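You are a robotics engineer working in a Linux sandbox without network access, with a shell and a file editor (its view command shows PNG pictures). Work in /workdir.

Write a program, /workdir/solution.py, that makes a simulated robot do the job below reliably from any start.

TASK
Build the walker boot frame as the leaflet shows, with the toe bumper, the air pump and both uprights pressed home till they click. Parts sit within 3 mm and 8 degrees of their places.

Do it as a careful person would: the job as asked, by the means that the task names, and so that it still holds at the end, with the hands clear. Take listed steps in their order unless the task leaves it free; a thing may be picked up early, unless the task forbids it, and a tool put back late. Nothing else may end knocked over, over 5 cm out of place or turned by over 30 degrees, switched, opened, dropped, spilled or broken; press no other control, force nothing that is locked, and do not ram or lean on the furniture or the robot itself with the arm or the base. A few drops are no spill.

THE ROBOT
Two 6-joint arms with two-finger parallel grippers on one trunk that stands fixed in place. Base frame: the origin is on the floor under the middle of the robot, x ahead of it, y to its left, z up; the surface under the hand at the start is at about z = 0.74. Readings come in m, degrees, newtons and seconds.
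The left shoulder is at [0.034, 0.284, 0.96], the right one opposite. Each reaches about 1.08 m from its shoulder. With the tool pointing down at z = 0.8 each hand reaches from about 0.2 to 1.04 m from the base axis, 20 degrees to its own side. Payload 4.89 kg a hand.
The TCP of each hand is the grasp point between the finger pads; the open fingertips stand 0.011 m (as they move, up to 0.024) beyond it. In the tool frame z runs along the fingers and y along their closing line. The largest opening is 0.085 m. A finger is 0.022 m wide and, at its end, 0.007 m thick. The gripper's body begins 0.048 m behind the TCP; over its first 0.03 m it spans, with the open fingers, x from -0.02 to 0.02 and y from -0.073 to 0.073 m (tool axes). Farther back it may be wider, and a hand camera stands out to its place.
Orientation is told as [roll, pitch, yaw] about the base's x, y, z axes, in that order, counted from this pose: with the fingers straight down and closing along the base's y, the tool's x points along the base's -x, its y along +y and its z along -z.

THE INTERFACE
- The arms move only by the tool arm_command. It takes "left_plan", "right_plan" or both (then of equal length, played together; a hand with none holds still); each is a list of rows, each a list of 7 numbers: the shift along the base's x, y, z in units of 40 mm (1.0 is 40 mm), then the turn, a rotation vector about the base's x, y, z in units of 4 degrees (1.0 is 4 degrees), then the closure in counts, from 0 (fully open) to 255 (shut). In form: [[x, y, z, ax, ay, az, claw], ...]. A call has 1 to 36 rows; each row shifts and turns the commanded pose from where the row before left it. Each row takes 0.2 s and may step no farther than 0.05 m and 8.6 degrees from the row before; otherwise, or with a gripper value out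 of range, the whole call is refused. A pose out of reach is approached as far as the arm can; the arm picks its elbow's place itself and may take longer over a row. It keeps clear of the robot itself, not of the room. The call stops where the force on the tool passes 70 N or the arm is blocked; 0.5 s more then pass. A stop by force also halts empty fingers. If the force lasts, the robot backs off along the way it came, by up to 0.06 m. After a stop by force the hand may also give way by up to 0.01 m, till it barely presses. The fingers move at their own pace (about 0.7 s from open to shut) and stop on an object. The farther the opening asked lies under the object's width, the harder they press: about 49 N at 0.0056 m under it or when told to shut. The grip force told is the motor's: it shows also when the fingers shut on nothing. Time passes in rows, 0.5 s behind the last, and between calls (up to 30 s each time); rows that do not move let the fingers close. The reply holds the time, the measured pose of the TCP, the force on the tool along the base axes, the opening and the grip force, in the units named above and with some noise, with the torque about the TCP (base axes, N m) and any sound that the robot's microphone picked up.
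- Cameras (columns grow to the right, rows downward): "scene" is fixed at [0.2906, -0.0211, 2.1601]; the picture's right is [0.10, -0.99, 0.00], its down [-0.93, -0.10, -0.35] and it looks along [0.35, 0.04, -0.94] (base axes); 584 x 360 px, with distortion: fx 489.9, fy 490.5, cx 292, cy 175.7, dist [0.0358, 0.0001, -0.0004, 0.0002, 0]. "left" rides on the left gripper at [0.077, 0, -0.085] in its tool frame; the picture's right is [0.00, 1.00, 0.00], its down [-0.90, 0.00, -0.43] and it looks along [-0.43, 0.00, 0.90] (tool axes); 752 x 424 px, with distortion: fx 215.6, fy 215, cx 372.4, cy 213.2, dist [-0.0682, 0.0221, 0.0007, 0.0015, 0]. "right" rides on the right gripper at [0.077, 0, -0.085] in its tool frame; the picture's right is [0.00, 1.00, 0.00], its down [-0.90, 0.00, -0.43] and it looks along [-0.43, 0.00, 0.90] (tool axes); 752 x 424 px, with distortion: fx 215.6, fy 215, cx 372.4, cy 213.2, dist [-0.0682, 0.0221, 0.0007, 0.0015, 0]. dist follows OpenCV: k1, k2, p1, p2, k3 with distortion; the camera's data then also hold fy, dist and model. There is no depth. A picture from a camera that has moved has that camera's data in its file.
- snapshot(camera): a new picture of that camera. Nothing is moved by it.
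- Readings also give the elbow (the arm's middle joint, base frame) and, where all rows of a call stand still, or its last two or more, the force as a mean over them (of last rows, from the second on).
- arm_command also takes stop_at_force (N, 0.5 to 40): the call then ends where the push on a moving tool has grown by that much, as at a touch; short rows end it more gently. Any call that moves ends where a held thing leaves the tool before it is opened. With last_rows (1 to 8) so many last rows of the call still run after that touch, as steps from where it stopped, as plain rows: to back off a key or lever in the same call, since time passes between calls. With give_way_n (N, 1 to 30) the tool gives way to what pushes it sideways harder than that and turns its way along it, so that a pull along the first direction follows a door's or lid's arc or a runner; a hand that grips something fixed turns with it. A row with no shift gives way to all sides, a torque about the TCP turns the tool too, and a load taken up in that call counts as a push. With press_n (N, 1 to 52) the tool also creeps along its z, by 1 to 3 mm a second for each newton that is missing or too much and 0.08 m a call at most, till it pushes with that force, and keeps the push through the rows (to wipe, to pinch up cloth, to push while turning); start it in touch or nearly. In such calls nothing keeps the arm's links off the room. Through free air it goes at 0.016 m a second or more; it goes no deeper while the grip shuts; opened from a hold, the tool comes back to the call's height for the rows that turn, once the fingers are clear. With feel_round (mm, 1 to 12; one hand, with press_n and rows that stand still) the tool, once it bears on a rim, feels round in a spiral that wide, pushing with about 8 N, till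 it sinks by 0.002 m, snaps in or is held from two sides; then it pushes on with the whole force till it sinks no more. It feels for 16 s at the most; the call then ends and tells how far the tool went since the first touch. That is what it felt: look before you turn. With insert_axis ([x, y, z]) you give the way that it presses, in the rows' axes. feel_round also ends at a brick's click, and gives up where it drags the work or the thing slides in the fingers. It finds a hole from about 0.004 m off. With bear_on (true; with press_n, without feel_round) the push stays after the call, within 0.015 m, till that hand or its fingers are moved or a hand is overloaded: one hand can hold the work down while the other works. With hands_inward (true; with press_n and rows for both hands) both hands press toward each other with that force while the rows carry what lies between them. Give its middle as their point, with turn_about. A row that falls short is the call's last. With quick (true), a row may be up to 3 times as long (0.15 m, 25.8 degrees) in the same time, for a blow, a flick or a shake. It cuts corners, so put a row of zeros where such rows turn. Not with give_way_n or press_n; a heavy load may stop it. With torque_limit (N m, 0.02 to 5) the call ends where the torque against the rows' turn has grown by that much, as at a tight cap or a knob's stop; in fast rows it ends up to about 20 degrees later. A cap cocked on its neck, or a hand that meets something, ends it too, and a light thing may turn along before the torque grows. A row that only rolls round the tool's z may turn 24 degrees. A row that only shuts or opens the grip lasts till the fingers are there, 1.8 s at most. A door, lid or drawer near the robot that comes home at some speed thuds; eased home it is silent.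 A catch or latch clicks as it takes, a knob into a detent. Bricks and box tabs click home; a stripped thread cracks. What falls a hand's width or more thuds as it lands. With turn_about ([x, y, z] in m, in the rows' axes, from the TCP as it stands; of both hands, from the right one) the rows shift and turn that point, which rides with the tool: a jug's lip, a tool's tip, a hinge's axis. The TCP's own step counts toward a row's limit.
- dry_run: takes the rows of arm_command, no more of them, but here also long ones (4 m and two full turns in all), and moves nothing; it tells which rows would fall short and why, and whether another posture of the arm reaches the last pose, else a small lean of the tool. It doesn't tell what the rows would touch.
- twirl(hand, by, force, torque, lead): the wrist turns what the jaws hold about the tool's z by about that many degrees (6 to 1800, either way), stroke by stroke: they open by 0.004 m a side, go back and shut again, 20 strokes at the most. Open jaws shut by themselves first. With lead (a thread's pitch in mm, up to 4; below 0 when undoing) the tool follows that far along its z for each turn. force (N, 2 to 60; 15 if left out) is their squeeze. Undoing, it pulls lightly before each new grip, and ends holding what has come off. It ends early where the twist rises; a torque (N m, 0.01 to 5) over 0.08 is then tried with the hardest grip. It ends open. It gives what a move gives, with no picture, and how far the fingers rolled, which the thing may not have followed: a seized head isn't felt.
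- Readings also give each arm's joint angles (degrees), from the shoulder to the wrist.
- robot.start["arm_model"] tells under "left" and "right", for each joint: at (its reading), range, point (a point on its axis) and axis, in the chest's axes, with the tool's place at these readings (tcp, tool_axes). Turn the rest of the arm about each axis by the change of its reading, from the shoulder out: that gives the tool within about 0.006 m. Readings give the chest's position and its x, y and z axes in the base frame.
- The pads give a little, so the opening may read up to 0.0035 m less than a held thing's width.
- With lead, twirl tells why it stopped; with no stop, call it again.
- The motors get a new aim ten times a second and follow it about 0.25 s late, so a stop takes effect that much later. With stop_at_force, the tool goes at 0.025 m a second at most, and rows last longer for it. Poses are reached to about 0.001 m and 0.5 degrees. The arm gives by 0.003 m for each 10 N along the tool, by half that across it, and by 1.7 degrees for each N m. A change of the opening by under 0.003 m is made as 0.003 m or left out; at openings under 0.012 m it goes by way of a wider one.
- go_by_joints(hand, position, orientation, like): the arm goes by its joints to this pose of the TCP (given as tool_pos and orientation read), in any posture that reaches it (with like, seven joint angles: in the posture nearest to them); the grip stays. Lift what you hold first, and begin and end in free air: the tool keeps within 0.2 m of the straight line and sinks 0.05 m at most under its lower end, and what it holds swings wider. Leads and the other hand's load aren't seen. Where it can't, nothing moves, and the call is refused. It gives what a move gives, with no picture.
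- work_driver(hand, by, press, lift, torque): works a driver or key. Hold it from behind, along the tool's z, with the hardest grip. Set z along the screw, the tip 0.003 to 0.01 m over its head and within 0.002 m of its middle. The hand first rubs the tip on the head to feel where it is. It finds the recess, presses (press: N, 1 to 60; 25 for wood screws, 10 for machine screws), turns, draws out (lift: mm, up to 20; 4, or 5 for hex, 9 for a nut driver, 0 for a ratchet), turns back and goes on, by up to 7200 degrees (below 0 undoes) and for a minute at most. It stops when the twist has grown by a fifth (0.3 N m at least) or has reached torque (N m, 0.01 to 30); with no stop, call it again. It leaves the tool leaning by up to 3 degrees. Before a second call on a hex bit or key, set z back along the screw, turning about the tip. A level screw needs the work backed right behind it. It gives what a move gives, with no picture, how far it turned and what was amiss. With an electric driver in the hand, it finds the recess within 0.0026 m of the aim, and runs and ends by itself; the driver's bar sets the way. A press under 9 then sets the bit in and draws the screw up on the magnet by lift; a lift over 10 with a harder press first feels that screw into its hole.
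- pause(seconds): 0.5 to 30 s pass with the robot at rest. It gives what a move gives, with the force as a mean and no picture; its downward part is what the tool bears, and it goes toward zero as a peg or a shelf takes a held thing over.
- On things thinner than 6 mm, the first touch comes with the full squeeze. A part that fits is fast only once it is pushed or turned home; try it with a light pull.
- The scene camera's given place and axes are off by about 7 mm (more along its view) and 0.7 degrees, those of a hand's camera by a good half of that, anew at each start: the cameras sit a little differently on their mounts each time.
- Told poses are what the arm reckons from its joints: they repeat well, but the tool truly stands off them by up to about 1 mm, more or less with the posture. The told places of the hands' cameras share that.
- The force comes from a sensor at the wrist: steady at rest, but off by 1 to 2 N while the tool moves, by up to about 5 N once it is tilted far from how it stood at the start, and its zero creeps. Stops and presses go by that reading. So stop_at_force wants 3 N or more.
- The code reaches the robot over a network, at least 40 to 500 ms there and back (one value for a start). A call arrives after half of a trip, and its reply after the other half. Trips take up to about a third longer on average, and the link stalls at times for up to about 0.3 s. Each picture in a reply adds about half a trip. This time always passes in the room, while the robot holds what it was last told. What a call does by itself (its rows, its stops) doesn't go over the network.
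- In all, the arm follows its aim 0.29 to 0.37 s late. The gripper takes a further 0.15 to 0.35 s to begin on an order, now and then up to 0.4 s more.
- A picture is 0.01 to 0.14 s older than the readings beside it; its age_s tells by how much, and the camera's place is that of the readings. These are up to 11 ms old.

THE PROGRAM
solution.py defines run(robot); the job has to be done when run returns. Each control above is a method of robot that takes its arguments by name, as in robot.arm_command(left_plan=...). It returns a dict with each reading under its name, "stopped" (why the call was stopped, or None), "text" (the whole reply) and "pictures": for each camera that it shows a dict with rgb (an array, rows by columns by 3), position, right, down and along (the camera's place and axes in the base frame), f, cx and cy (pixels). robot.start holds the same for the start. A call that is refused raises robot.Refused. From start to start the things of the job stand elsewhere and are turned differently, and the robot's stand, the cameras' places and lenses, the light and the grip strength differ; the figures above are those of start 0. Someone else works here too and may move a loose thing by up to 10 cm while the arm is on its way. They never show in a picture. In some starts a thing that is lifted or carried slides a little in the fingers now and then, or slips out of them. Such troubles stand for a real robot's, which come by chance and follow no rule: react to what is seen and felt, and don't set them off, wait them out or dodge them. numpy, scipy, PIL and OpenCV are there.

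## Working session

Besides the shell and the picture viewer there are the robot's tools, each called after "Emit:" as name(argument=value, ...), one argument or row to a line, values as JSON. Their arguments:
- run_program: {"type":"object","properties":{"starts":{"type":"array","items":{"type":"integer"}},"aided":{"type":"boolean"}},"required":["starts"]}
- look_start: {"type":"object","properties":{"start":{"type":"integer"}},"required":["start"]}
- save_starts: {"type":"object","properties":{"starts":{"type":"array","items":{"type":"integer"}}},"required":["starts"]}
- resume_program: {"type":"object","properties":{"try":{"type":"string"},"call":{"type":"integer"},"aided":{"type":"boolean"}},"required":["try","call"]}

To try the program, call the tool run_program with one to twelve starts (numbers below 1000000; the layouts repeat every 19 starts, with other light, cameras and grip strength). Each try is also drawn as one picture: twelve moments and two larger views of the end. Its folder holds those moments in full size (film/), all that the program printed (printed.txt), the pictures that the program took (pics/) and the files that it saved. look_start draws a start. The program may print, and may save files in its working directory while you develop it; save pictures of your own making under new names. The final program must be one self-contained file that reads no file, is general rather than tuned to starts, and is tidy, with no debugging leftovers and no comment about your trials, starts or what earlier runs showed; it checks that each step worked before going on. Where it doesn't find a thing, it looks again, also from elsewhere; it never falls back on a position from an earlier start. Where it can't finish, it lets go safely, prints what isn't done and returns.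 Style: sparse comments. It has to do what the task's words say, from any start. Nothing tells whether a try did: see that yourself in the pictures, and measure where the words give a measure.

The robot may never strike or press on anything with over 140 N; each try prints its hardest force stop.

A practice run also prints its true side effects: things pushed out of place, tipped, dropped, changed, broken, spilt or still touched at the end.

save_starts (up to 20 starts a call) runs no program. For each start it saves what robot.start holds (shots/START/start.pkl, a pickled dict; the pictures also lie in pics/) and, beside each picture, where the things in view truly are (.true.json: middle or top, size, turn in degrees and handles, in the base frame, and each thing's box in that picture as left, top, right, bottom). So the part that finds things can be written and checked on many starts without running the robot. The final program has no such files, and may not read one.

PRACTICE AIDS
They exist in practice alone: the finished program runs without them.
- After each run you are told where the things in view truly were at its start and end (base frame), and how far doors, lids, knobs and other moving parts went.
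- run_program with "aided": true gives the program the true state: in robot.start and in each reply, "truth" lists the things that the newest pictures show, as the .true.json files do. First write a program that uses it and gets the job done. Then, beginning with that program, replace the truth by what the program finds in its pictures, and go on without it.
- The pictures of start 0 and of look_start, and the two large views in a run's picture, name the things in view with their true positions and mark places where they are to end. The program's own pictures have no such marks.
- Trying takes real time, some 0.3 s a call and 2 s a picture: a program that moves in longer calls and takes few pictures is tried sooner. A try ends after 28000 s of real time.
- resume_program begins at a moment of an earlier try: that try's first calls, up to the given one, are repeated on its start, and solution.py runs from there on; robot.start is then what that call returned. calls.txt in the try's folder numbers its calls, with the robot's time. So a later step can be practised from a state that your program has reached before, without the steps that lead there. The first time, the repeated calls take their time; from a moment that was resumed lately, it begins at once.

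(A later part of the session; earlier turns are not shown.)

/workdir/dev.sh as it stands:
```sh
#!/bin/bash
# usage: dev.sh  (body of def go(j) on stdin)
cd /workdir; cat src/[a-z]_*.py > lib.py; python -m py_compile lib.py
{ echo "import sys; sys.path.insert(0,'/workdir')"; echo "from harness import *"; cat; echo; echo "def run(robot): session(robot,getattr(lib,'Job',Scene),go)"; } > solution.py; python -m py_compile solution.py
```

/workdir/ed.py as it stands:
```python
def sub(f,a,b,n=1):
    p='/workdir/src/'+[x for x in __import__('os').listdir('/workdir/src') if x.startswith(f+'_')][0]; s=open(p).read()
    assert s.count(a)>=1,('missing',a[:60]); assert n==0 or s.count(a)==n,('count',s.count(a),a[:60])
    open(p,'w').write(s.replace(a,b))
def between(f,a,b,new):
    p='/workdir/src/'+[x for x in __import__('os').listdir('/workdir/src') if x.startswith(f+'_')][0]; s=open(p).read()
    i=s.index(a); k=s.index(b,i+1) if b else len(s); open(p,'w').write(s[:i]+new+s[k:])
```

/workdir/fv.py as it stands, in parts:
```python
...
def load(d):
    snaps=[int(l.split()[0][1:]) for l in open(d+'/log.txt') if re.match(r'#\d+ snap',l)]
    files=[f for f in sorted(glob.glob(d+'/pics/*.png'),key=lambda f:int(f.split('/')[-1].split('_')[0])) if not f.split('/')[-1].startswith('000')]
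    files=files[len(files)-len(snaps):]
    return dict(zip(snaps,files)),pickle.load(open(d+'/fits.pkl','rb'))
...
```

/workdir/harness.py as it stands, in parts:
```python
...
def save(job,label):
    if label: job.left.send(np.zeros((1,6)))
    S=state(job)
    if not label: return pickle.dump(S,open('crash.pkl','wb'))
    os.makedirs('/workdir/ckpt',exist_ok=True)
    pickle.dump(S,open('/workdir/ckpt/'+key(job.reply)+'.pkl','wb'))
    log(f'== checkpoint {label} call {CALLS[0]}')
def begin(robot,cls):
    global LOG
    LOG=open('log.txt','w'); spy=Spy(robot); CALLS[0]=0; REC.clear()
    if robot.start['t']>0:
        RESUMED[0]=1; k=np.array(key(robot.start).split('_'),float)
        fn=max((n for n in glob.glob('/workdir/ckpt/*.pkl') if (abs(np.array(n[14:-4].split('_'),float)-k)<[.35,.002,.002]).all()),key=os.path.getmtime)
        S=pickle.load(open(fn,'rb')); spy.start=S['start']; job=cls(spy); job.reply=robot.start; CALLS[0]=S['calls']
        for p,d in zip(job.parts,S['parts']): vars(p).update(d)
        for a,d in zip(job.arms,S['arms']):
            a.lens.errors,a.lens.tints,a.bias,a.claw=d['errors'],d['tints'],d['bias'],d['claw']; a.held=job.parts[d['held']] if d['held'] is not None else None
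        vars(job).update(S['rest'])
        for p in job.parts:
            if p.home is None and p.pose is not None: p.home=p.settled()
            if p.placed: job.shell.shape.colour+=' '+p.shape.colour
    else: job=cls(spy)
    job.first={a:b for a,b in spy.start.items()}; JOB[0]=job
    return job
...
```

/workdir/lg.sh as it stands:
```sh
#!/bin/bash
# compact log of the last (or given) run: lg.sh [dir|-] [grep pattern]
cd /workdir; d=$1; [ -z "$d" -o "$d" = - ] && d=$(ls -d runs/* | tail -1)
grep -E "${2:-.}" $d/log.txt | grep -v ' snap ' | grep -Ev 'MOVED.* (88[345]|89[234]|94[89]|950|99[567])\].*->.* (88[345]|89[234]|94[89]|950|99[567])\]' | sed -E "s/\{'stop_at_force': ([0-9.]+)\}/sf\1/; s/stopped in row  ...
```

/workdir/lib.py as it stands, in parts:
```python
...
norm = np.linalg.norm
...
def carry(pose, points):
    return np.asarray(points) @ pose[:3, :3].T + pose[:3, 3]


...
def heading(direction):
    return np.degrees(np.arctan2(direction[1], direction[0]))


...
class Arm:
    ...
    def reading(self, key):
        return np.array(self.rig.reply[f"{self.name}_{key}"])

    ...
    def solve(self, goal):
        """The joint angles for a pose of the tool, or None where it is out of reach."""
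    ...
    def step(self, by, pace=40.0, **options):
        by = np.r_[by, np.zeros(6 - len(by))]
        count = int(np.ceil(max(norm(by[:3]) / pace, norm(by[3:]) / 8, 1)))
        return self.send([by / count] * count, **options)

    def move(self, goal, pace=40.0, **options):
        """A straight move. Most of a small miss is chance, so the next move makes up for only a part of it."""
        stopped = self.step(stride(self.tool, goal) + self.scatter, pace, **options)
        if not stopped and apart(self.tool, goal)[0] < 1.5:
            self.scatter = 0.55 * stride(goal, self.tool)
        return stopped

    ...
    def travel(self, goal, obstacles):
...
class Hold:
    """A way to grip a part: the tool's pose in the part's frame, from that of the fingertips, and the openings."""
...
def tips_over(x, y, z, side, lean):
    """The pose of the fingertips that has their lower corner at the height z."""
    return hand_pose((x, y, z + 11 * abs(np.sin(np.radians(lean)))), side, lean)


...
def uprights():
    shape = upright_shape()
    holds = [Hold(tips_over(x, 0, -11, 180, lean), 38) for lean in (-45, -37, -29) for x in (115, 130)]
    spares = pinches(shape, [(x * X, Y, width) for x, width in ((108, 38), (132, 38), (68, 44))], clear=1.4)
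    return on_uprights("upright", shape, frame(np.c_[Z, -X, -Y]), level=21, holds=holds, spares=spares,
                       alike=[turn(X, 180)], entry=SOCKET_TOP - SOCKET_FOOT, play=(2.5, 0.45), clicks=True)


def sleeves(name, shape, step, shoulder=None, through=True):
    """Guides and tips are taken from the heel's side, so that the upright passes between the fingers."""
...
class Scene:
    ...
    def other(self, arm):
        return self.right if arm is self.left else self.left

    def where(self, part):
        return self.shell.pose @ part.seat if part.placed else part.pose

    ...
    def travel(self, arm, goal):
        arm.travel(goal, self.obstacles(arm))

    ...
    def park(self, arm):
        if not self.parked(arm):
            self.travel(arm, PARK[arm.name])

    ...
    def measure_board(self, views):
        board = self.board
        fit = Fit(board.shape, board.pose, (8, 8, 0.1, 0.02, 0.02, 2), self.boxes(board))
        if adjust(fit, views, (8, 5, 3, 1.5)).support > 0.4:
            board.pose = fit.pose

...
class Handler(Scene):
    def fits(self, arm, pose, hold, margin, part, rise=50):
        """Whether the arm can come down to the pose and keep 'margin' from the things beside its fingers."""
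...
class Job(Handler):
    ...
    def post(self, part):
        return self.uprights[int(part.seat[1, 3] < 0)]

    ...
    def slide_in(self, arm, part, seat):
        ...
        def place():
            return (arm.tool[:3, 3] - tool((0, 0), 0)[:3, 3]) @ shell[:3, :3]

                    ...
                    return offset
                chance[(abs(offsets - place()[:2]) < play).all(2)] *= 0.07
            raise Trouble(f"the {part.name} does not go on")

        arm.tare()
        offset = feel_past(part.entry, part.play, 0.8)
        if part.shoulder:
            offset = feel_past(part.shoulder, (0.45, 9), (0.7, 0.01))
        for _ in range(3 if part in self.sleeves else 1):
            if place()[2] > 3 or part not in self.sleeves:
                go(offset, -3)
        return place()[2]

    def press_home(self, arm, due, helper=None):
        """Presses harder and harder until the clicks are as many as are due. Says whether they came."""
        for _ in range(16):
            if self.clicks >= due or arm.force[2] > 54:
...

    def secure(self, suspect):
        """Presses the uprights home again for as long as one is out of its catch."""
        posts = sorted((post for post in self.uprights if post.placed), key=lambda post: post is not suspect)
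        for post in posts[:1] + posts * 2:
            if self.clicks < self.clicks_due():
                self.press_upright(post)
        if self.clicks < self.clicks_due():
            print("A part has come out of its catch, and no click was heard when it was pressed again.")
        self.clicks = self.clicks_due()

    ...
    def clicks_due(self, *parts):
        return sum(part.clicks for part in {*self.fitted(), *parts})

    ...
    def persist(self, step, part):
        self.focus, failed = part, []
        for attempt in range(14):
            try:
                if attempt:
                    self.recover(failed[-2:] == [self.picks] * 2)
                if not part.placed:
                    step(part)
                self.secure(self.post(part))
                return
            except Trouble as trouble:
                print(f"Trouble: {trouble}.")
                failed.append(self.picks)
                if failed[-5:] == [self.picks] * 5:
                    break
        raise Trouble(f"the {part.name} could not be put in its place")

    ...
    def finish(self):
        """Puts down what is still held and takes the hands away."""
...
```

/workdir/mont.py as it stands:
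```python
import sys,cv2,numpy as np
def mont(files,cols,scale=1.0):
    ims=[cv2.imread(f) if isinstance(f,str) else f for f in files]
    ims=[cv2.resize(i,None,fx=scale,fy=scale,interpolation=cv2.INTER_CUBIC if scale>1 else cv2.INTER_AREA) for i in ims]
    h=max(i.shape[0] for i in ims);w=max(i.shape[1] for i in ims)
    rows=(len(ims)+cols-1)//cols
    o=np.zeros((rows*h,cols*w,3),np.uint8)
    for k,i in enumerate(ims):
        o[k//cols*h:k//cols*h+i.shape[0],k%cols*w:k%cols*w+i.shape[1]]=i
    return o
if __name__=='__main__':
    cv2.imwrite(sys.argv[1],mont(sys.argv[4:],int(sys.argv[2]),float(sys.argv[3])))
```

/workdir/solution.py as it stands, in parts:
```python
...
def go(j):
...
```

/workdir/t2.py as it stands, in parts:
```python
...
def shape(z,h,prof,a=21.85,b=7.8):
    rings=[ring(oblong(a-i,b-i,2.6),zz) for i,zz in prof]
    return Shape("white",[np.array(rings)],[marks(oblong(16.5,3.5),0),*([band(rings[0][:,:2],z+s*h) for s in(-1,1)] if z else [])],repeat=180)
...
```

```bash
cd /workdir && export OMP_NUM_THREADS=1; W=170 ./lg.sh runs/042_start1038 'fit\[|find insole|find shell|!!|>>' | head -50; python fv.py 044_start1038 500 3 57 59 67; python - <<'E'
import pickle,glob,numpy as np
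np.set_printoptions(precision=3,suppress=True,linewidth=200)
for d in sorted(glob.glob('runs/042*'))+['runs/044_start1038']:
    try: R=pickle.load(open(d+'/fits.pkl','rb'))
    except Exception as e: print(d,e); continue
    E={tuple(r['errors'].round(3)) for r in R if r['errors'].any()}
    print(d)
    for e in E: print('  ',np.array(e))
E
```

```text
 find shell v[3, 5, 7, 9, 12, 14, 16] [936.4 58.9 734.3][-0.4 -0.2 -94.8]
 find insole v[3, 5, 7, 9, 12, 14, 16] [717.1 6.2 760.6][-0.1 0.4 -90.0]
 find insole v[18] [717.7 5.8 758.0][-0.1 0.3 -89.9]
 find insole v[20] [719.5 5.8 758.3][0.1 0.3 -89.9]
 find insole v[22] [719.3 5.1 757.7][0.4 -0.1 -90.1]
 find insole v[25] [719.0 4.4 757.3][0.1 -0.3 -90.2]
 find insole v[27] [718.0 4.8 757.7][-0.2 0 -90.0]
 find insole v[29] [717.1 5.1 757.9][-0.4 0.1 -89.9]
 fit[calibrate] insole v[18, 20, 22, 25, 27, 29] sup0.93 n1368 tinge1.00 d[1.19 0.05 -0.75 0.12 0.08 -0.48 0] [719.1 5.2 757.5][-0.1 0.1 -90.4]
 find insole v[32] [720.6 3.8 754.5][-1.4 -1.1 -91.3]
 find insole v[34] [720.4 6.6 753.0][0.1 0.4 -90.1]
 find insole v[36] [722.2 7.4 753.9][0.3 0.3 -90.1]
 find insole v[38] [723.7 4.3 753.8][0.4 0 -90.1]
 find insole v[41] [719.8 4.3 752.2][0.1 -0.3 -90.1]
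 find insole v[43] [720.1 6.0 752.2][-0.1 -0.2 -90.1]
 fit[calibrate] insole v[32, 34, 36, 38, 41, 43] sup0.95 n1369 tinge1.00 d[0.14 -1.09 0.06 0.20 -0.04 -0.54 0] [721.2 4.9 758.4][0 0.2 -90.7]
 find shell v[3, 5, 7, 9, 12, 14, 16] [936.9 57.9 740.4][0 0.0 -95.4]
 fit[take_stock] board v[3, 5, 7, 9, 12, 14, 16] sup0.61 n1169 tinge0.73 d[0.80 8.05 -0.23 0.02 0 -0.36 0] [719.5 37.3 739.8][0 0 89.5]
>> shell_place 
>> pick left shell [-47.0 -61.0 97.4][180.0 0 180.0] 
 fit[refit] shell v[46] sup0.09 n405 tinge-0.13 d[-0.53 -0.18 -0.15 -0.07 0.04 -0.61 0] [936.3 57.6 739.8][0 -0.1 -96.0]
!! Trouble: the shell is not where it was.
>> recover 
>> check_shell 
 fit[refit] shell v[49, 51] sup0.14 n1008 tinge-0.17 d[1.31 -1.49 2.04 -0.14 -0.10 -0.59 0] [938.3 56.2 742.0][0.1 -0.1 -95.9]
>> locate shell 
 find shell v[53] [1010.2 107.1 740.6][0.1 0 -94.0]
>> shell_place 
!! Trouble: the shell cannot be taken hold of.
>> recover 
>> check_shell 
 fit[refit] shell v[56, 58] sup0.72 n1009 tinge0.88 d[-0.67 0.42 0.46 0.02 0.01 0.07 0] [1009.4 107.5 740.5][0 0 -93.9]
>> shell_place 
!! Trouble: the shell cannot be taken hold of.
>> recover 
>> check_shell 
 fit[refit] shell v[61, 63] sup0.74 n1009 tinge0.89 d[0.21 0.19 0.24 0.11 -0.02 0.12 0] [1009.7 107.8 740.2][0 0.1 -93.8]
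>> shell_place 
!! Trouble: the shell cannot be taken hold of.
>> recover 
>> check_shell 
 fit[refit] shell v[66, 68] sup0.72 n1010 tinge0.89 d[-0.14 -0.01 0.38 0.12 -0.03 -0.07 0] [1009.5 107.8 740.4][0 0.1 -93.9]
>> shell_place 
!! Trouble: the shell cannot be taken hold of.
!! STOPPED the shell could not be put in its place
runs/042_start1033
   [ 2.556 -1.208 -2.056  0.249 -0.031 -0.007  0.    -0.68   0.277 -0.001]
   [-1.019 -0.21   4.969 -0.505 -0.14   0.153 -0.001 -0.197  0.184  0.   ]
runs/042_start1034 [Errno 2] No such file or directory: 'runs/042_start1034/fits.pkl'
runs/042_start1035
   [-0.549  0.985 -0.56  -0.293 -0.018  0.051 -0.001 -0.67  -0.104  0.   ]
   [-3.559  4.595  6.827  0.069 -0.229 -0.059 -0.    -0.144  0.13   0.001]
runs/042_start1036
   [-3.156  7.382 -7.36   0.556 -0.277  0.084 -0.002 -0.354  0.767  0.001]
   [ 0.641 -0.442 -6.367 -0.159 -0.125  0.165  0.003 -0.063  0.154 -0.002]
runs/042_start1037
   [ 1.199 -0.426 -4.605  0.352  0.145  0.218 -0.001  0.358 -0.168 -0.002]
   [-0.181 -3.442  6.065 -0.169  0.188 -0.111 -0.002 -0.039 -0.241 -0.002]
runs/042_start1038
   [ 0.962  0.117  0.722 -0.014 -0.422  0.216 -0.     0.486 -0.062 -0.001]
   [-0.318  1.544 -5.201 -0.525 -0.186  0.546  0.002 -0.04   0.278 -0.002]
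runs/042_start1040
   [-3.745 -0.095  7.531 -0.028 -0.115  0.104 -0.001 -0.078  0.419  0.   ]
   [ 5.173  4.191  6.102 -0.085 -0.108  0.61   0.003 -0.6    0.621 -0.   ]
runs/042_start1041
   [-0.316  3.141  5.769  0.068 -0.009 -0.23  -0.001  0.15   0.257  0.001]
   [  3.603   2.016 -10.245  -0.386  -0.212  -0.412  -0.001  -1.444   0.13    0.002]
runs/042_start1042
   [-0.686 -0.541  3.508  0.361  0.017 -0.075  0.     0.155 -0.262 -0.001]
   [-3.219  0.048  7.46  -0.141 -0.264 -0.258 -0.001  0.149  0.65   0.001]
runs/042_start1043
   [ 2.048  1.542 -2.687  0.139 -0.362 -0.28   0.    -0.054  0.416 -0.001]
   [ 2.415 -0.472 -1.653  0.039 -0.488 -0.009  0.    -0.761 -0.076 -0.001]
runs/042_start1044 [Errno 2] No such file or directory: 'runs/042_start1044/fits.pkl'
runs/042_start1045
   [-0.671 -1.587 -0.89  -0.029 -0.202 -0.012  0.001  0.276  0.19   0.001]
   [ 2.015  0.658 -7.765 -0.134 -0.131 -0.769 -0.002  0.056 -0.571 -0.001]
runs/044_start1038
   [-3.559  4.595  6.827  0.069 -0.229 -0.059 -0.    -0.144  0.13   0.001]
```

```bash
cd /workdir && cp -r src src_v6 && python - <<'E'
from ed import *
s=open('harness.py').read()
old="""        fn=max((n for n in glob.glob('/workdir/ckpt/*.pkl') if (abs(np.array(n[14:-4].split('_'),float)-k)<[.35,.002,.002]).all()),key=os.path.getmtime)
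"""
new="""        off=lambda n: abs(np.array(n[14:-4].split('_'),float)-k)/[.35,.002,.002]
        fn=min((n for n in glob.glob('/workdir/ckpt/*.pkl') if (off(n)<1).all()),key=lambda n:(round(off(n).sum(),2),-os.path.getmtime(n)))
"""
assert old in s
open('harness.py','w').write(s.replace(old,new))
sub('f',"(8, 5, 3, 1.5)).support > 0.4:","(8, 5, 3, 1.5)).support > 0.3:")
sub('h',"""    def secure(self, suspect):
        \"\"\"Presses the uprights home again for as long as one is out of its catch.\"\"\"
        posts = sorted((post for post in self.uprights if post.placed), key=lambda post: post is not suspect)
""","""    def secure(self, part):
        \"\"\"Presses the uprights home again, the one nearest to the part first, for as long as a click is missing.\"\"\"
        posts = [post for post in self.uprights if post.placed]
        posts.sort(key=lambda post: post is not self.post(part))
""")
sub('h',"self.secure(self.post(part))","self.secure(part)")
sub('h',"""        for _ in range(3 if part in self.sleeves else 1):
            if place()[2] > 3 or part not in self.sleeves:
                go(offset, -3)
        return place()[2]
""","""        go(offset, -3)
        for _ in range(2):
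            if part in self.sleeves and place()[2] > 3:
                go(offset, -3)
        return place()[2]
""")
E
cat runs/043_start1021/solution.py 2>/dev/null | head -40; ls runs/043_start1021; cat drop2.txt; cat sm.sh lg.sh
```

```text
import sys; sys.path.insert(0,'/workdir')
from harness import *
def go(j):
    lib.print=lambda *a: log('!!',*a)
    arm=j.left; post=j.uprights[1]; S=j.shell.pose; ex,ey=S[:3,0],S[:3,1]
    stand=j.where(post); top=carry(stand,215*X); j.park(j.right)
    stances=[(heading(-ey)+s,l) for s in (20,35,5) for l in (35,25,45)]
    def where():
        v=j.look(j.right); fit=adjust(Fit(post.shape,stand,(2,2,1,.03,.03,.8),j.boxes(post),stand@shift(x=5)),[v])
        log('!! top',f((carry(fit.pose,215*X)-top)@S[:3,:3],2),'sup%.2f'%fit.support,'clicks',j.clicks)
    j.look_at(j.right,top-60*Z,[240],stances); where()
    def pose(at): return Hold(tips_over(*at,heading(-ey),0),0).tool
    def shove(d,half,far):
        arm.claw=255; p=top-d*(half+3)-6*Z
        j.travel(arm,pose(p+30*Z)); arm.move(pose(p),stop_at_force=4); log('!! shove',f(d@S[:3,:3]))
        for k in range(far):
            arm.step(d*1.0)
            if norm(arm.reading('force')[:2])>9: break
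        arm.move(pose(p),pace=3); arm.step(40*Z); where()
    def press(top_force):
        log('!! press'); j.touch(arm,pose(top)); z=0
        while arm.force[2]<top_force and z<30: arm.step(-3*Z); z+=3
        for k in range(z//3+1): arm.step(3*Z)
        arm.step(30*Z); where()
    shove(ex,15.8+11,13); press(30)
    shove(-ex,15.8+11,13); press(30)
    shove(ey,2.8+7,10); press(30)
    shove(-ey,2.8+7,10); press(50)

def run(robot): session(robot,getattr(lib,'Job',Scene),go)
calls.txt
film
film.png
fits.pkl
log.txt
pics
printed.txt
solution.py
import random
ARMED=[None,0]
_send=lib.Arm.send
def send(self,strides,**o):
    if self.held is ARMED[0] and self.held and ARMED[1]>0 and len(strides)>3 and np.abs(strides).sum()>60 and not o and random.random()<P:
            k=max(1,int(random.uniform(.05,.98)*len(strides))); ARMED[1]-=1; c=self.claw
            _send(self,strides[:k]); log('!! DROP at',pp(self.tool@self.held.grip))
            self.claw=counts(self.held.hold.open+3); _send(self,np.zeros((3,6))); self.claw=c; _send(self,np.zeros((3,6)))
            return 'the held thing left the tool'
    return _send(self,strides,**o)
lib.Arm.send=send
def go(j):
    lib.print=lambda *a: log('!!',*a)
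    random.seed(int(j.reply['left_tool_pos'][0]*1e4)+SEED)
    if not j.surveyed:
        j.take_stock(); j.persist(j.draw_shell,j.shell); save(j,'shell')
    for p in j.steps:
        if p.placed: continue
        ARMED[:]=p,N(p)
        try:
            j.persist(j.fit_part,p); j.shell.shape.colour+=' '+p.shape.colour; save(j,p.name)
        except Trouble as e:
            log('!! STOPPED',e); print('STOPPED',e); pickle.dump(state(j),open('stop_%s.pkl'%p.name.replace(' ','_'),'wb'))
            if p not in j.sleeves: break
            j.finish()
        if p.name==LAST: save(j,''); return
    save(j,''); log('END'); j.finish(); print('missing',[p.name for p in j.steps if not p.placed])
#!/bin/bash
# summary of runs
for d in "$@"; do echo == $d; W=${W:-130} /workdir/lg.sh $d '!!|checkpoint|>> (secure|pat_down|relay|lay_aside)|<< (seated False|work_out)|slid by|Error' | grep -v "was stopped: the held" | sed 's/== checkpoint /OK /' | uniq | head -${N:-60}; done
#!/bin/bash
# compact log of the last (or given) run: lg.sh [dir|-] [grep pattern]
cd /workdir; d=$1; [ -z "$d" -o "$d" = - ] && d=$(ls -d runs/* | tail -1)
grep -E "${2:-.}" $d/log.txt | grep -v ' snap ' | grep -Ev 'MOVED.* (88[345]|89[234]|94[89]|950|99[567])\].*->.* (88[345]|89[234]|94[89]|950|99[567])\]' | sed -E "s/\{'stop_at_force': ([0-9.]+)\}/sf\1/; s/stopped in row ([0-9]+) \((left|right) hand\): the force on the tool changed.*/TOUCH r\1/; s/-0\.0+([] ])/0\1/g; s/([[ ])0\.0+([] ])/\10\2/g; s/\[-?0 -?0 -?0\]//g; s/, 'insert_axis': \[0, 0, -1\]//; s/ T\[[^]]*\]//; s/ +/ /g" | cut -c1-${W:-210}
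```

```bash
cd /workdir && cat > pop.txt <<'E'
def go(j):
    lib.print=lambda *a: log('!!',*a)
    S=j.shell.pose; ex,ey=S[:3,0],S[:3,1]
    def pose(at,lean=0): return Hold(tips_over(*at,heading(-ey),lean),0).tool
    def shove(post,d,half):
        tip=j.sleeves[j.uprights.index(post)-2].placed
        top=carry(j.where(post),215*X); p=top-d*(half+3+4*tip)-6*Z
        for lean,arm in itertools.product((0,10,20,30),j.arms):
            if all(arm.solve(pose(p+z*Z+d*k,lean)) is not None for z in (0,30) for k in (0,14)): break
        j.park(j.other(arm)); arm.claw=255
        j.travel(arm,pose(p+30*Z,lean)); arm.move(pose(p,lean),stop_at_force=4); log('!! shove',post.name,arm.name,lean); c=j.clicks
        for k in range(7):
            arm.step(d*2.0)
            if norm(arm.reading('force')[:2])>9 or j.clicks<c: break
        arm.move(pose(p,lean),pace=3); arm.step(40*Z); log('!! clicks',j.clicks,'due',j.clicks_due())
    far,near=j.uprights
    for post,d,suspect in ((near,ex,near),(far,-ex,far),(far,ex,near)):
        shove(post,d,15.8+11); j.secure(suspect); log('!! after secure',j.clicks)
    shove(near,-ex,15.8+11); shove(far,ex,15.8+11); j.secure(far); log('!! after secure',j.clicks)
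    j.finish()
E
./dev.sh < pop.txt
```

```text
(no output)
```

Emit:
resume_program(
  try="036_start1021",
  call=417,
  aided=true,
)

```text
start 1021: the program crashed; ended at 651 s after 0 calls; force stops 1, the hardest at 99 N; side effects: none; picture: runs/045_start1021/film.png
truly, at the start (base frame, m): boot shell middle [0.932, 0.047, 0.787], turned -82.0 degrees; foam insole middle [0.72, -0.071, 0.762], turned -86.0 degrees; green heel wedge middle [0.787, 0.434, 0.744], turned -80.0 degrees; yellow heel wedge middle [0.928, 0.328, 0.744], turned -78.0 degrees; red heel wedge middle [0.692, 0.463, 0.744], turned -87.0 degrees; wide strap guide middle [0.695, -0.348, 0.754], turned -99.0 degrees; narrow strap guide middle [0.791, -0.275, 0.754], turned -85.0 degrees; upright tip middle [0.851, -0.311, 0.752], turned -89.0 degrees; wide strap guide middle [0.748, -0.268, 0.754], turned -90.0 degrees; narrow strap guide middle [0.983, -0.345, 0.754], turned -100.0 degrees; upright tip middle [0.952, -0.266, 0.752], turned -125.0 degrees; toe bumper middle [0.904, -0.174, 0.758], turned -82.0 degrees; air pump middle [0.839, 0.29, 0.757], turned -103.0 degrees; boot upright middle [0.664, 0.206, 0.761], turned 4.0 degrees; boot upright middle [0.74, 0.211, 0.761], turned 4.0 degrees; boot parts board middle [0.711, 0.061, 0.749], turned -86.0 degrees
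truly, at the end (base frame, m): boot shell middle [0.893, 0.081, 0.787], turned -79.0 degrees; foam insole middle [0.894, 0.074, 0.776], turned -78.0 degrees; green heel wedge middle [0.884, 0.123, 0.784], turned -78.0 degrees; yellow heel wedge middle [0.881, 0.137, 0.793], turned -78.0 degrees; red heel wedge middle [0.878, 0.15, 0.802], turned -79.0 degrees; wide strap guide middle [0.704, -0.349, 0.754], turned -99.0 degrees; narrow strap guide middle [0.791, -0.275, 0.754], turned -85.0 degrees; upright tip middle [0.851, -0.311, 0.752], turned -89.0 degrees; wide strap guide middle [0.747, -0.267, 0.754], turned -91.0 degrees; narrow strap guide middle [0.983, -0.345, 0.754], turned -100.0 degrees; upright tip middle [0.952, -0.266, 0.752], turned -125.0 degrees; toe bumper middle [0.922, -0.064, 0.79], turned -79.0 degrees; air pump middle [0.863, 0.224, 0.817], turned 90.0 degrees; boot upright middle [0.824, 0.114, 0.893], turned -79.0 degrees; boot upright middle [0.943, 0.139, 0.893], turned -78.0 degrees; walker boot leaflet middle [1.162, -0.21, 0.873], turned -86.0 degrees
Traceback (most recent call last):
  File "solution.py", line 24, in run
    def run(robot): session(robot,getattr(lib,'Job',Scene),go)
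                    ~~~~~~~^^^^^^^^^^^^^^^^^^^^^^^^^^^^^^^^^^^
  File "/workdir/harness.py", line 132, in session
    job=begin(robot,cls); t=time.process_time()
  File "/workdir/harness.py", line 119, in begin
    fn=min((n for n in glob.glob('/workdir/ckpt/*.pkl') if (off(n)<1).all()),key=lambda n:(round(off(n).sum(),2),-os.path.getmtime(n)))
ValueError: min() iterable argument is empty
```

```bash
cd /workdir && python - <<'E'
s=open('pop.txt').read()
a=s.index("    for post,d,suspect"); 
s=s[:a]+"""    for rnd in (0,1):
        for post,d,suspect in ((near,ex,near),(far,-ex,far),(far,ex,near)):
            shove(post,d,15.8+11); j.secure(suspect); log('!! after secure',j.clicks)
        shove(near,-ex,15.8+11); shove(far,ex,15.8+11); j.secure(far); log('!! after secure',j.clicks)
        for p in j.steps:
            if not p.placed: j.persist(j.fit_part,p); j.shell.shape.colour+=' '+p.shape.colour; save(j,p.name)
    j.finish()
"""
open('pop.txt','w').write(s)
E
./dev.sh < pop.txt
```

```text
(no output)
```

Emit:
resume_program(
  try="036_start1021",
  call=269,
  aided=true,
)

```text
start 1021: the program ran to its end; ended at 1074 s after 458 calls; force stops 0; side effects: none; picture: runs/046_start1021/film.png
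truly, at the start (base frame, m): boot shell middle [0.932, 0.047, 0.787], turned -82.0 degrees; foam insole middle [0.72, -0.071, 0.762], turned -86.0 degrees; green heel wedge middle [0.787, 0.434, 0.744], turned -80.0 degrees; yellow heel wedge middle [0.928, 0.328, 0.744], turned -78.0 degrees; red heel wedge middle [0.692, 0.463, 0.744], turned -87.0 degrees; wide strap guide middle [0.695, -0.348, 0.754], turned -99.0 degrees; narrow strap guide middle [0.791, -0.275, 0.754], turned -85.0 degrees; upright tip middle [0.851, -0.311, 0.752], turned -89.0 degrees; wide strap guide middle [0.748, -0.268, 0.754], turned -90.0 degrees; narrow strap guide middle [0.983, -0.345, 0.754], turned -100.0 degrees; upright tip middle [0.952, -0.266, 0.752], turned -125.0 degrees; toe bumper middle [0.904, -0.174, 0.758], turned -82.0 degrees; air pump middle [0.839, 0.29, 0.757], turned -103.0 degrees; boot upright middle [0.664, 0.206, 0.761], turned 4.0 degrees; boot upright middle [0.74, 0.211, 0.761], turned 4.0 degrees; boot parts board middle [0.711, 0.061, 0.749], turned -86.0 degrees
truly, at the end (base frame, m): boot shell middle [0.894, 0.081, 0.787], turned -80.0 degrees; foam insole middle [0.895, 0.074, 0.776], turned -80.0 degrees; green heel wedge middle [0.886, 0.124, 0.784], turned -80.0 degrees; yellow heel wedge middle [0.884, 0.137, 0.793], turned -80.0 degrees; red heel wedge middle [0.882, 0.15, 0.802], turned -79.0 degrees; wide strap guide middle [0.825, 0.116, 0.884], turned -80.0 degrees; narrow strap guide middle [0.826, 0.116, 0.949], turned -80.0 degrees; upright tip middle [0.946, 0.137, 0.996], turned 100.0 degrees; wide strap guide middle [0.946, 0.137, 0.884], turned -80.0 degrees; narrow strap guide middle [0.946, 0.138, 0.949], turned 100.0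 degrees; upright tip middle [0.826, 0.117, 0.996], turned 100.0 degrees; toe bumper middle [0.92, -0.064, 0.79], turned -80.0 degrees; air pump middle [0.868, 0.225, 0.817], turned 88.0 degrees; boot upright middle [0.826, 0.116, 0.893], turned -80.0 degrees; boot upright middle [0.946, 0.138, 0.893], turned -80.0 degrees
```

```bash
cd /workdir; W=150 ./lg.sh runs/046_start1021 '!!|snap.*heard|heard|checkpoint|Error' | cut -c1-170 | head -90
```

```text
!! shove near upright left 0
#275 t428.9 L n1 [0.4 -2.0 0] c255 -> [819.4 135.5 1017.3] F[0.2 0.9 -0.3] w0.0 g32.9 {'heard': 'pop'} 
#276 t430.5 L n4 [-1.3 9.0 0.1] c255 -> [819.0 145.3 1017.2] F[0.3 0.2 -0.2] w0.0 g32.8 {'heard': 'snap'} 
!! clicks 4 due 4
!! after secure 4
!! shove far upright left 30
#284 t439.9 L n1 [-0.4 2.0 0] c255 -> [936.1 119.3 1020.0] F[1.7 0.5 -0.3] w0.0 g32.9 {'heard': 'pop'} 
#285 t441.4 L n4 [1.6 -11.2 0.4] c255 -> [937.8 107.5 1020.3] F[1.6 0.4 -0.7] w0.0 g32.9 {'heard': 'snap'} 
!! clicks 4 due 4
!! after secure 4
!! shove far upright left 20
#295 t452.1 L n1 [0.4 -2.0 0] c255 -> [932.7 153.6 1020.1] F[0.8 0.9 1.2] w0.0 g33.0 {'heard': 'pop'} 
!! clicks 3 due 4
#322 t485.2 L n1 [0 0.0 -4.0] c255 -> [935.0 138.1 1021.4] F[1.7 0.3 19.9] w0.0 g31.1 {'heard': 'snap'} 
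!! after secure 4
!! shove near upright left 0
#331 t496.4 L n1 [-0.4 2.0 0] c255 -> [827.1 97.9 1018.2] F[-0.1 0.4 -0.2] w0.0 g33.1 {'heard': 'pop'} 
!! clicks 3 due 4
!! shove far upright left 20
#342 t509.3 L n1 [0.4 -2.0 0] c255 -> [932.7 152.8 1020.4] F[0.7 0.6 0] w0.0 g32.7 {'heard': 'pop'} 
!! clicks 2 due 4
#349 t517.8 L n1 [0 0.0 -4.0] c255 -> [935.4 138.5 1021.6] F[-0.3 0.6 18.5] w0.0 g30.6 {'heard': 'snap'} 
#363 t536.2 L n1 [-0.4 -0.1 -31.7] c255 sf4 -> [824.0 116.0 1023.9] F[-0.8 0.8 1.0] w0.0 g33.0 TOUCH {'heard': 'snap'} 
!! after secure 4
#399 t588.4 L n1 [0.4 -2.1 -1.8] c231 sf3.5 -> [944.6 154.5 970.6] F[-2.9 0.5 -2.0] w15.9 g28.3 TOUCH {'heard': 'pop'} 
!! Trouble: the far wide guide does not go on.
#445 t650.0 L n1 [0 0.0 -4.0] c255 -> [938.4 136.8 1022.3] F[0.7 0.8 18.3] w0.0 g31.2 {'heard': 'snap'} 
== checkpoint far wide guide call 447
== checkpoint near wide guide call 487
== checkpoint far narrow guide call 525
== checkpoint near narrow guide call 548
== checkpoint far tip call 586
== checkpoint near tip call 624
#627 t949.9 L n1 [-0.1 -0.1 -30.1] c255 sf4 -> [820.1 149.6 1021.7] F[-0.7 0.6 -0.8] w0.0 g30.1 TOUCH {'heard': 'pop'} 
!! shove near upright left 0
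!! clicks 3 due 4
#641 t965.2 L n1 [0 0.0 -4.0] c255 -> [826.6 115.1 1031.4] F[-1.9 -0.4 21.5] w0.0 g30.7 {'heard': 'snap'} 
!! after secure 4
!! shove far upright left 30
#645 t971.6 L n1 [-0.4 2.0 0] c255 -> [942.1 104.9 1018.4] F[0.7 0.1 -0.5] w0.0 g30.6 {'heard': 'pop'} 
!! clicks 3 due 4
#652 t979.9 L n1 [0 0.0 -4.0] c255 -> [937.5 135.9 1032.5] F[-0.4 0 18.5] w0.0 g30.8 {'heard': 'snap'} 
!! after secure 4
#655 t984.6 L n1 [0.1 0.2 -30.8] c255 sf4 -> [931.7 169.6 1018.8] F[-0.1 0.6 -0.5] w0.0 g30.3 {'heard': 'pop'} 
!! shove far upright left 20
!! clicks 3 due 4
#684 t1019.2 L n1 [0.2 0.3 -30.9] c255 sf4 -> [938.1 135.5 1032.6] F[-0.5 0.3 -0.2] w0.0 g30.8 TOUCH {'heard': 'snap'} 
!! after secure 4
!! shove near upright left 0
#696 t1033.6 L n1 [-0.4 2.0 0] c255 -> [833.1 85.6 1017.2] F[-1.3 0.1 -0.3] w0.0 g30.3 {'heard': 'pop'} 
!! clicks 3 due 4
!! shove far upright left 20
#701 t1040.0 L n1 [0.4 -2.0 0] c255 -> [932.0 166.9 1018.6] F[-0.4 0.5 0.4] w0.0 g30.8 {'heard': 'pop'} 
!! clicks 2 due 4
#708 t1047.7 L n1 [0 0.0 -4.0] c255 -> [937.5 136.2 1032.2] F[0.3 0.8 18.2] w0.0 g31.1 {'heard': 'snap'} 
#725 t1068.6 L n1 [0 0.0 -4.0] c255 -> [826.2 115.9 1031.2] F[-0.5 0.7 21.8] w0.0 g31.0 {'heard': 'snap'} 
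!! after secure 4
```

```bash
cd /workdir && W=190 ./lg.sh runs/046_start1021 | awk '/^#364 /,/checkpoint far wide/' | grep -v 'truth AT' | head -130
```

```text
#364 t537.1 L n1 [0 0.0 -4.0] c255 -> [823.9 116.0 1023.8] F[-0.3 0.9 8.0] w0.0 g30.7 
#365 t538.1 L n1 [0 0.0 -4.0] c255 -> [823.8 116.0 1023.8] F[-0.8 0.9 14.7] w0.0 g31.1 
#366 t539.0 L n1 [0 0.0 -4.0] c255 -> [823.7 116.0 1023.7] F[-1.2 1.4 21.2] w0.0 g30.5 
#367 t540.0 L n1 [0 0.0 -4.0] c255 -> [823.7 115.9 1023.7] F[-2.3 1.6 27.7] w0.0 g31.2 
#368 t540.9 L n1 [0 0.0 -4.0] c255 -> [823.6 115.9 1023.7] F[-2.6 1.7 34.8] w0.0 g30.7 
#369 t541.8 L n1 [0 0.0 -4.0] c255 -> [823.5 115.9 1023.6] F[-2.5 1.9 41.6] w0.0 g30.9 
#370 t542.8 L n1 [0 0.0 -4.0] c255 -> [823.2 115.7 1023.5] F[-3.1 2.0 48.2] w0.0 g30.9 
#371 t544.9 L n7 [0 0.0 53.8] c255 -> [823.6 115.7 1049.2] F[-0.1 0 -0.4] w0.0 g33.0 
!! after secure 4
>> fit_part far wide guide
>> pick left far wide guide [-17.7 0 28.3][180.0 40.0 180.0] 
#372 t550.3 L n23 [-74.9 -368.5 -231.2][-36 -35 -95] c171 -> [748.6 -253.1 818.1] F[-2.9 0.4 -2.9] w27.9 g0.1 
 fit[refit] far wide guide v[373] sup0.84 n112 tinge0.99 d[0.40 2.05 -0.65 0.03 0.05 -0.35 0] [749.5 -268.1 739.3][-0.1 0 -90.2]
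#374 t552.8 L n1 [0.5 2.4 -37.9] c171 sf5 -> [749.9 -250.5 780.5] F[-2.4 0.3 -2.7] w27.9 g0.1 
 fit[refit] far wide guide v[373, 375] sup0.88 n149 tinge0.89 d[-0.01 -0.20 -0.85 -0.05 0.07 0.12 0] [749.5 -268.3 739.1][-0.1 0 -90.1]
#376 t554.2 L n1 [-0.3 -0.3 -13.0] c171 sf5 -> [749.3 -250.9 767.4] F[-3.5 0.8 -2.4] w27.9 g0.1 
#377 t556.1 L n3 [0 0.0 0] c231 -> [749.3 -250.8 767.5] F[-3.3 0.9 -2.6] w15.9 g27.9 
#378 t557.1 L n1 [0 0.0 25.0] c231 -> [749.1 -251.1 791.8] F[-2.5 0.6 -2.8] w15.9 g27.5 
 truth held wide strap guide in tool [-4.3 -0.4 21.7] mine [-4.4 0 22.3] yaw-90.0 tilt0
 fit[grip] far wide guide v[379] sup0.80 n36 tinge0.56 d[0.25 0.23 -0.18 -0.17 -0.15 0.26 -0.01] [749.7 -268.1 763.8][0.2 -0.2 -90.1]
#380 t562.4 L n21 [191.3 407.0 268.1][-0 -0 12] c231 -> [940.3 156.3 1060.3] F[-2.5 0.4 -2.9] w15.9 g28.2 
>> aim left far wide guide
#381 t563.4 L n1 [0.1 -0.4 -0.4] c231 sf8 -> [940.3 156.1 1060.3] F[-2.5 0.2 -2.8] w15.9 g27.2 
 truth held wide strap guide in tool [-2.8 -1.1 24.1] mine [-4.1 0.2 22.2] yaw-78.0 tilt3
 fit[grip] far wide guide v[382] sup0.74 n36 tinge0.79 d[1.24 -0.02 -0.92 -0.15 -1.90 0.12 -0.01] [944.3 140.3 1032.4][0.3 -2.2 -78.5]
 fit[refit] shell v[382] sup0.79 n258 tinge0.93 d[0.51 1.85 -0.34 -0.05 -0.10 -1.35 0] [894.9 81.2 739.8][0 -0.1 -79.8]
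#383 t565.1 L n1 [3.1 -2.7 -18.4][2 1 -1] c231 sf8 -> [943.6 153.4 1041.4] F[-2.4 0.3 -2.1] w15.9 g28.5 
 truth held wide strap guide in tool [-2.5 -0.9 24.2] mine [-3.2 0.2 21.1] yaw-79.0 tilt5
 fit[grip] far wide guide v[384] sup0.69 n36 tinge0.86 d[0.31 -0.08 0.27 -0.12 0.90 0.14 -0.01] [946.8 138.5 1012.3][0.2 0.7 -79.7]
 fit[refit] shell v[382, 384] sup0.80 n536 tinge0.84 d[0.13 0.08 -0.64 0 -0.09 -0.04 0] [895.0 81.0 739.4][0 -0.1 -79.8]
>> aim_from_aside left far wide guide
#385 t571.1 R n20 [325.4 583.6 131.6][9 -33 31] c128 -> [886.4 102.8 1132.2] F[0.5 0.9 -0.4] w42.9 g0.1 
 truth held wide strap guide in tool [-2.6 -1.0 24.5] mine [-2.8 0.2 21.4] yaw-79.0 tilt5
 fit[fit_post] far upright v[386] sup0.85 n149 tinge-0.99 d[0.57 -1.05 0.20 0 0 0.03 0] [946.8 136.9 785.4][-87.9 -89.9 98.1]
 fit[aim_from_aside] far wide guide v[386] sup0.89 n86 tinge0.81 d[-0.53 0 3.05 0 3.53 0 0] [946.9 136.6 1010.1][0.2 4.2 -79.7]
 fit[fit_post] far upright v[384] sup0.71 n120 tinge0.23 d[0 0 -0.62 0 0.15 0 0] [946.9 138.1 784.9][-31.1 -89.8 41.3]
>> slide_in left far wide guide 
#387 t572.4 L n1 [0.4 3.3 -8.1][-4 -0 -0] c231 sf3.5 -> [944.1 156.4 1034.0] F[-2.6 0.4 -2.4] w15.9 g27.9 
#388 t573.8 L n1 [-0.1 -0.1 -14.7] c231 sf3.5 -> [944.0 156.6 1018.6] F[-3.4 0.6 -2.5] w15.9 g27.4 
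#389 t577.0 L n2 [-0.2 -0.3 -50.3] c231 sf3.5 -> [943.6 156.4 970.6] F[-2.5 0.7 -1.7] w15.9 g27.8 TOUCH 
#390 t578.1 L n1 [0.1 -0.3 -16.5] c231 sf3.5 -> [943.6 156.4 970.7] F[-2.2 0.7 -1.7] w15.9 g27.1 TOUCH 
#391 t579.2 L n1 [0.2 -0.8 -2.1] c231 sf3.5 -> [943.8 155.5 970.9] F[-2.3 1.1 -1.6] w15.9 g28.0 TOUCH 
#392 t580.2 L n1 [0 0.1 -16.8] c231 sf3.5 -> [943.8 155.6 970.9] F[-2.8 0.2 -2.2] w15.9 g27.7 TOUCH 
#393 t581.5 L n1 [-0.3 1.6 -2.3] c231 sf3.5 -> [943.5 156.6 970.8] F[-2.5 0.9 -1.7] w15.9 g27.9 TOUCH 
#394 t582.5 L n1 [0 0.6 -16.7] c231 sf3.5 -> [943.5 156.7 970.8] F[-2.7 0.1 -1.4] w15.9 g27.6 TOUCH 
#395 t583.9 L n1 [0.4 -1.8 -2.2] c231 sf3.5 -> [943.7 155.4 970.5] F[-3.0 0.5 -2.2] w15.9 g27.8 TOUCH 
#396 t584.9 L n1 [0.2 -0.6 -16.4] c231 sf3.5 -> [943.6 155.5 970.5] F[-3.1 0.6 -2.0] w15.9 g28.2 TOUCH 
#397 t586.1 L n1 [-0.1 2.0 -1.9] c231 sf3.5 -> [943.6 157.0 970.3] F[-2.8 0 -2.2] w15.9 g27.4 TOUCH 
#398 t587.1 L n1 [-0.2 0.5 -16.2] c231 sf3.5 -> [943.6 156.9 970.4] F[-2.7 0 -1.7] w15.9 g27.7 TOUCH 
#399 t588.4 L n1 [0.4 -2.1 -1.8] c231 sf3.5 -> [944.6 154.5 970.6] F[-2.9 0.5 -2.0] w15.9 g28.3 TOUCH {'heard': 'pop'} 
#400 t589.4 L n1 [-0.7 0.2 -16.5] c231 sf3.5 -> [943.6 154.9 970.5] F[-2.5 0.8 -2.2] w15.9 g27.3 TOUCH 
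#401 t590.6 L n1 [-0.2 2.8 -1.9] c231 sf3.5 -> [944.1 156.2 970.4] F[-2.8 -0.6 -0.9] w15.9 g27.8 TOUCH 
#402 t591.7 L n1 [-0.7 1.5 -16.3] c231 sf3.5 -> [944.2 155.9 970.4] F[-3.0 -0.2 -0.7] w15.9 g27.4 TOUCH 
#403 t592.6 L n1 [-0.8 1.8 -1.8] c231 sf3.5 -> [942.8 157.6 970.7] F[-2.7 -0.9 1.9] w15.9 g28.0 
#404 t593.7 L n1 [0.6 0.1 -16.6] c231 sf3.5 -> [942.6 157.6 970.5] F[-2.3 0.1 -1.4] w15.9 g28.0 TOUCH 
#405 t595.1 L n1 [1.5 -3.4 -1.9] c231 sf3.5 -> [944.6 155.6 970.2] F[-3.1 1.0 0.3] w15.9 g28.1 TOUCH 
#406 t596.1 L n1 [-0.6 -1.5 -16.1] c231 sf3.5 -> [944.5 155.4 970.3] F[-3.4 0.6 -1.6] w15.9 g28.0 TOUCH 
#407 t597.1 L n1 [-0.4 -1.2 -1.7] c231 sf3.5 -> [943.9 154.5 970.2] F[-2.9 0.6 0.8] w15.9 g27.9 
#408 t598.2 L n1 [0.1 -0.4 -16.1] c231 sf3.5 -> [943.9 154.0 970.5] F[-2.9 1.0 -1.2] w15.9 g27.5 TOUCH 
#409 t599.7 L n1 [-0.6 4.5 -1.9] c231 sf3.5 -> [944.1 158.0 970.3] F[-2.4 -0.1 -0.1] w15.9 g27.8 TOUCH 
#410 t600.7 L n1 [-0.8 0.5 -16.2][1 0 0] c231 sf3.5 -> [944.4 157.5 970.2] F[-2.8 -0.4 -1.9] w15.9 g27.6 TOUCH 
#411 t601.9 L n1 [-1.1 1.0 -1.6] c231 sf3.5 -> [943.2 157.2 970.6] F[-2.3 -0.4 -0.8] w15.9 g28.1 TOUCH 
#412 t603.0 L n1 [0.1 1.3 -16.5] c231 sf3.5 -> [943.5 157.3 970.3] F[-2.7 -0.1 -1.7] w15.9 g27.9 TOUCH 
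#413 t604.5 L n1 [-0.2 1.2 -1.7] c231 sf3.5 -> [943.4 158.3 970.4] F[-2.9 0.1 -1.9] w15.9 g27.5 TOUCH 
#414 t605.5 L n1 [-0.1 0.2 -16.3] c231 sf3.5 -> [943.5 157.5 970.3] F[-2.9 0.4 -1.8] w15.9 g28.0 TOUCH 
#415 t606.8 L n1 [-0.2 1.0 -1.7] c231 sf3.5 -> [943.0 158.5 970.4] F[-2.8 -0.1 -1.6] w15.9 g27.6 TOUCH 
#416 t607.9 L n1 [0.3 0 -16.3] c231 sf3.5 -> [943.7 157.7 970.0] F[-3.2 0.4 -1.7] w15.9 g27.6 TOUCH 
#417 t608.8 L n1 [-0.4 0.8 -1.4] c231 sf3.5 -> [943.0 158.1 970.0] F[-2.4 -0.3 1.0] w15.9 g27.9 
#418 t609.9 L n1 [0.1 0.2 -15.1] c231 sf3.5 -> [943.2 158.4 970.1] F[-2.3 0.1 -1.2] w15.9 g27.4 TOUCH 
#419 t611.1 L n1 [1.0 -5.2 -1.5] c231 sf3.5 -> [943.0 154.9 969.9] F[-2.9 0.9 0.5] w15.9 g28.2 TOUCH 
#420 t612.2 L n1 [1.2 -1.7 -15.8] c231 sf3.5 -> [944.0 154.3 969.9] F[-2.9 0.8 -1.1] w15.9 g28.2 TOUCH 
#421 t613.8 L n4 [0 0.0 65.7] c231 -> [943.7 155.0 1035.1] F[-2.7 0.2 -3.5] w15.9 g28.1 
!! Trouble: the far wide guide does not go on.
>> recover 
#422 t614.9 L n1 [0 0.0 30.0] c231 -> [943.1 155.5 1064.5] F[-3.2 1.1 -3.0] w15.9 g27.9 
#423 t616.7 R n1 [0 0.0 30.0] c128 -> [884.6 103.2 1153.9] F[1.2 1.5 -1.0] w42.9 g0.0 {'right hand out of reach, approached as far as the arm can': 'row 1 (row 1: joint 3 at its end (1 is at
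 truth held wide strap guide in tool [0.5 -1.1 26.5] mine [-2.0 0.2 24.6] yaw-80.0 tilt4
>> fit_part far wide guide
#425 t617.8 L n1 [0.3 0.4 -2.4][-0 -1 -0] c231 -> [944.3 155.6 1062.8] F[-2.6 0.2 -2.9] w15.9 g27.6 
>> aim left far wide guide
#426 t618.7 L n1 [-1.0 0.2 -0.3] c231 sf8 -> [943.4 156.4 1062.6] F[-2.9 0.8 -2.4] w15.9 g27.7 
 truth held wide strap guide in tool [-0.3 -1.6 27.2] mine [-2.0 0.2 24.6] yaw-80.0 tilt4
 fit[grip] far wide guide v[427] sup0.65 n36 tinge0.84 d[1.70 0 -0.55 -0.06 0.12 0.04 -0.01] [946.5 140.3 1031.4][-0.1 -0.1 -80.3]
 fit[refit] shell v[427] sup0.79 n254 tinge0.86 d[0.01 0.12 -0.31 -0.05 -0.06 0.02 0] [895.1 80.9 739.8][-0.1 -0.1 -79.8]
#428 t620.4 L n1 [0.4 -1.9 -18.1] c231 sf8 -> [943.2 153.8 1044.8] F[-2.7 0.5 -3.3] w15.9 g27.8 
 truth held wide strap guide in tool [0.4 -1.5 26.9] mine [-0.3 0.2 24.0] yaw-80.0 tilt4
 fit[grip] far wide guide v[429] sup0.72 n36 tinge0.94 d[0.41 -0.03 -0.03 -0.04 0.98 0.01 -0.01] [946.3 138.6 1012.6][0 0.9 -79.8]
 fit[refit] shell v[427, 429] sup0.80 n513 tinge0.89 d[-0.18 -0.03 -0.67 -0.02 -0.10 0.03 0] [895.1 80.9 739.4][0 -0.1 -79.8]
>> aim_from_aside left far wide guide
#430 t621.8 R n1 [2.1 1.0 -22.3] c128 -> [886.7 103.6 1132.2] F[1.4 1.0 -0.9] w42.9 g0.0 
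 truth held wide strap guide in tool [-0.3 -1.7 26.4] mine [0.3 0.2 24.0] yaw-80.0 tilt4
 fit[fit_post] far upright v[431] sup0.87 n150 tinge-0.98 d[0.46 -0.42 0.40 0 0.00 0.12 0] [946.5 137.1 785.3][-84.2 -89.8 94.4]
 fit[aim_from_aside] far wide guide v[431] sup0.91 n84 tinge0.72 d[-1.53 0 3.26 0 2.48 0 0] [946.4 136.2 1010.7][0 3.2 -79.8]
 fit[fit_post] far upright v[429] sup0.79 n124 tinge0.04 d[0 -0.01 -0.61 0.01 0.07 0 0] [947.1 138.1 784.8][-47.2 -89.9 57.4]
>> slide_in left far wide guide 
#432 t623.1 L n1 [0.1 3.6 -8.3][-3 -1 0] c231 sf3.5 -> [943.4 157.3 1035.9] F[-2.7 0.6 -3.0] w15.9 g27.4 
#433 t624.4 L n1 [0.1 0.1 -14.5] c231 sf3.5 -> [943.8 157.6 1021.7] F[-2.9 0.7 -2.8] w15.9 g27.5 
#434 t627.2 L n2 [-0.1 -0.1 -50.6] c231 sf3.5 -> [943.3 157.3 971.3] F[-2.5 1.1 -2.7] w15.9 g27.8 
#435 t628.5 L n1 [0.1 0.1 -14.7] c231 sf3.5 -> [943.3 157.4 956.9] F[-2.8 0.7 -2.7] w15.9 g27.2 
#436 t631.8 L n2 [0 -0.1 -56.7] c231 sf3.5 -> [943.3 157.0 902.4] F[-3.0 0.6 -1.6] w15.9 g27.7 TOUCH 
<< slide_in -0.4721720476218093
#437 t633.7 L n3 [0 0.0 0] c171 -> [943.2 157.0 902.4] F[-3.0 1.0 -2.7] w27.9 g0.1 
#438 t634.8 L n2 [-5.3 32.0 31.2] c171 -> [937.9 189.7 933.5] F[-2.6 0.9 -2.6] w27.9 g0.0 
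>> seated far wide guide 
 fit[seated] far wide guide v[439] sup0.83 n35 tinge0.98 d[0.11 -0.23 -0.31 0.04 0.27 -0.17 0] [946.8 138.0 869.5][-0.3 0 -80.0]
<< seated True
>> secure far wide guide
#440 t639.8 R n20 [-326.2 -583.1 -132.2][-8 33 -31] c128 -> [560.8 -479.3 1000.6] F[0.5 0.4 -0.2] w42.9 g0.0 
#441 t645.0 L n20 [0.1 -52.6 117.0][31 18 86] c255 -> [937.5 137.2 1051.2] F[0.9 0.5 -0.4] w0.0 g32.6 
#442 t647.1 L n1 [0.7 -0.3 -31.7] c255 sf4 -> [938.7 136.9 1022.6] F[0.4 0.7 0.8] w0.0 g30.8 TOUCH 
#443 t648.1 L n1 [0 0.0 -4.0] c255 -> [938.6 136.8 1022.5] F[0.3 0.3 5.9] w0.0 g31.1 
#444 t649.0 L n1 [0 0.0 -4.0] c255 -> [938.5 136.8 1022.4] F[0.2 0.5 12.3] w0.0 g31.3 
#445 t650.0 L n1 [0 0.0 -4.0] c255 -> [938.4 136.8 1022.3] F[0.7 0.8 18.3] w0.0 g31.2 {'heard': 'snap'} 
#446 t651.7 L n5 [0 0.0 36.2] c255 -> [938.4 136.8 1046.1] F[0.6 -0.4 -0.5] w0.0 g32.3 
#447 t652.6 L n1 [0 0.0 0] c255 -> [938.3 136.8 1046.2] F[0.6 0 -0.6] w0.0 g32.2 
== checkpoint far wide guide call 447
```

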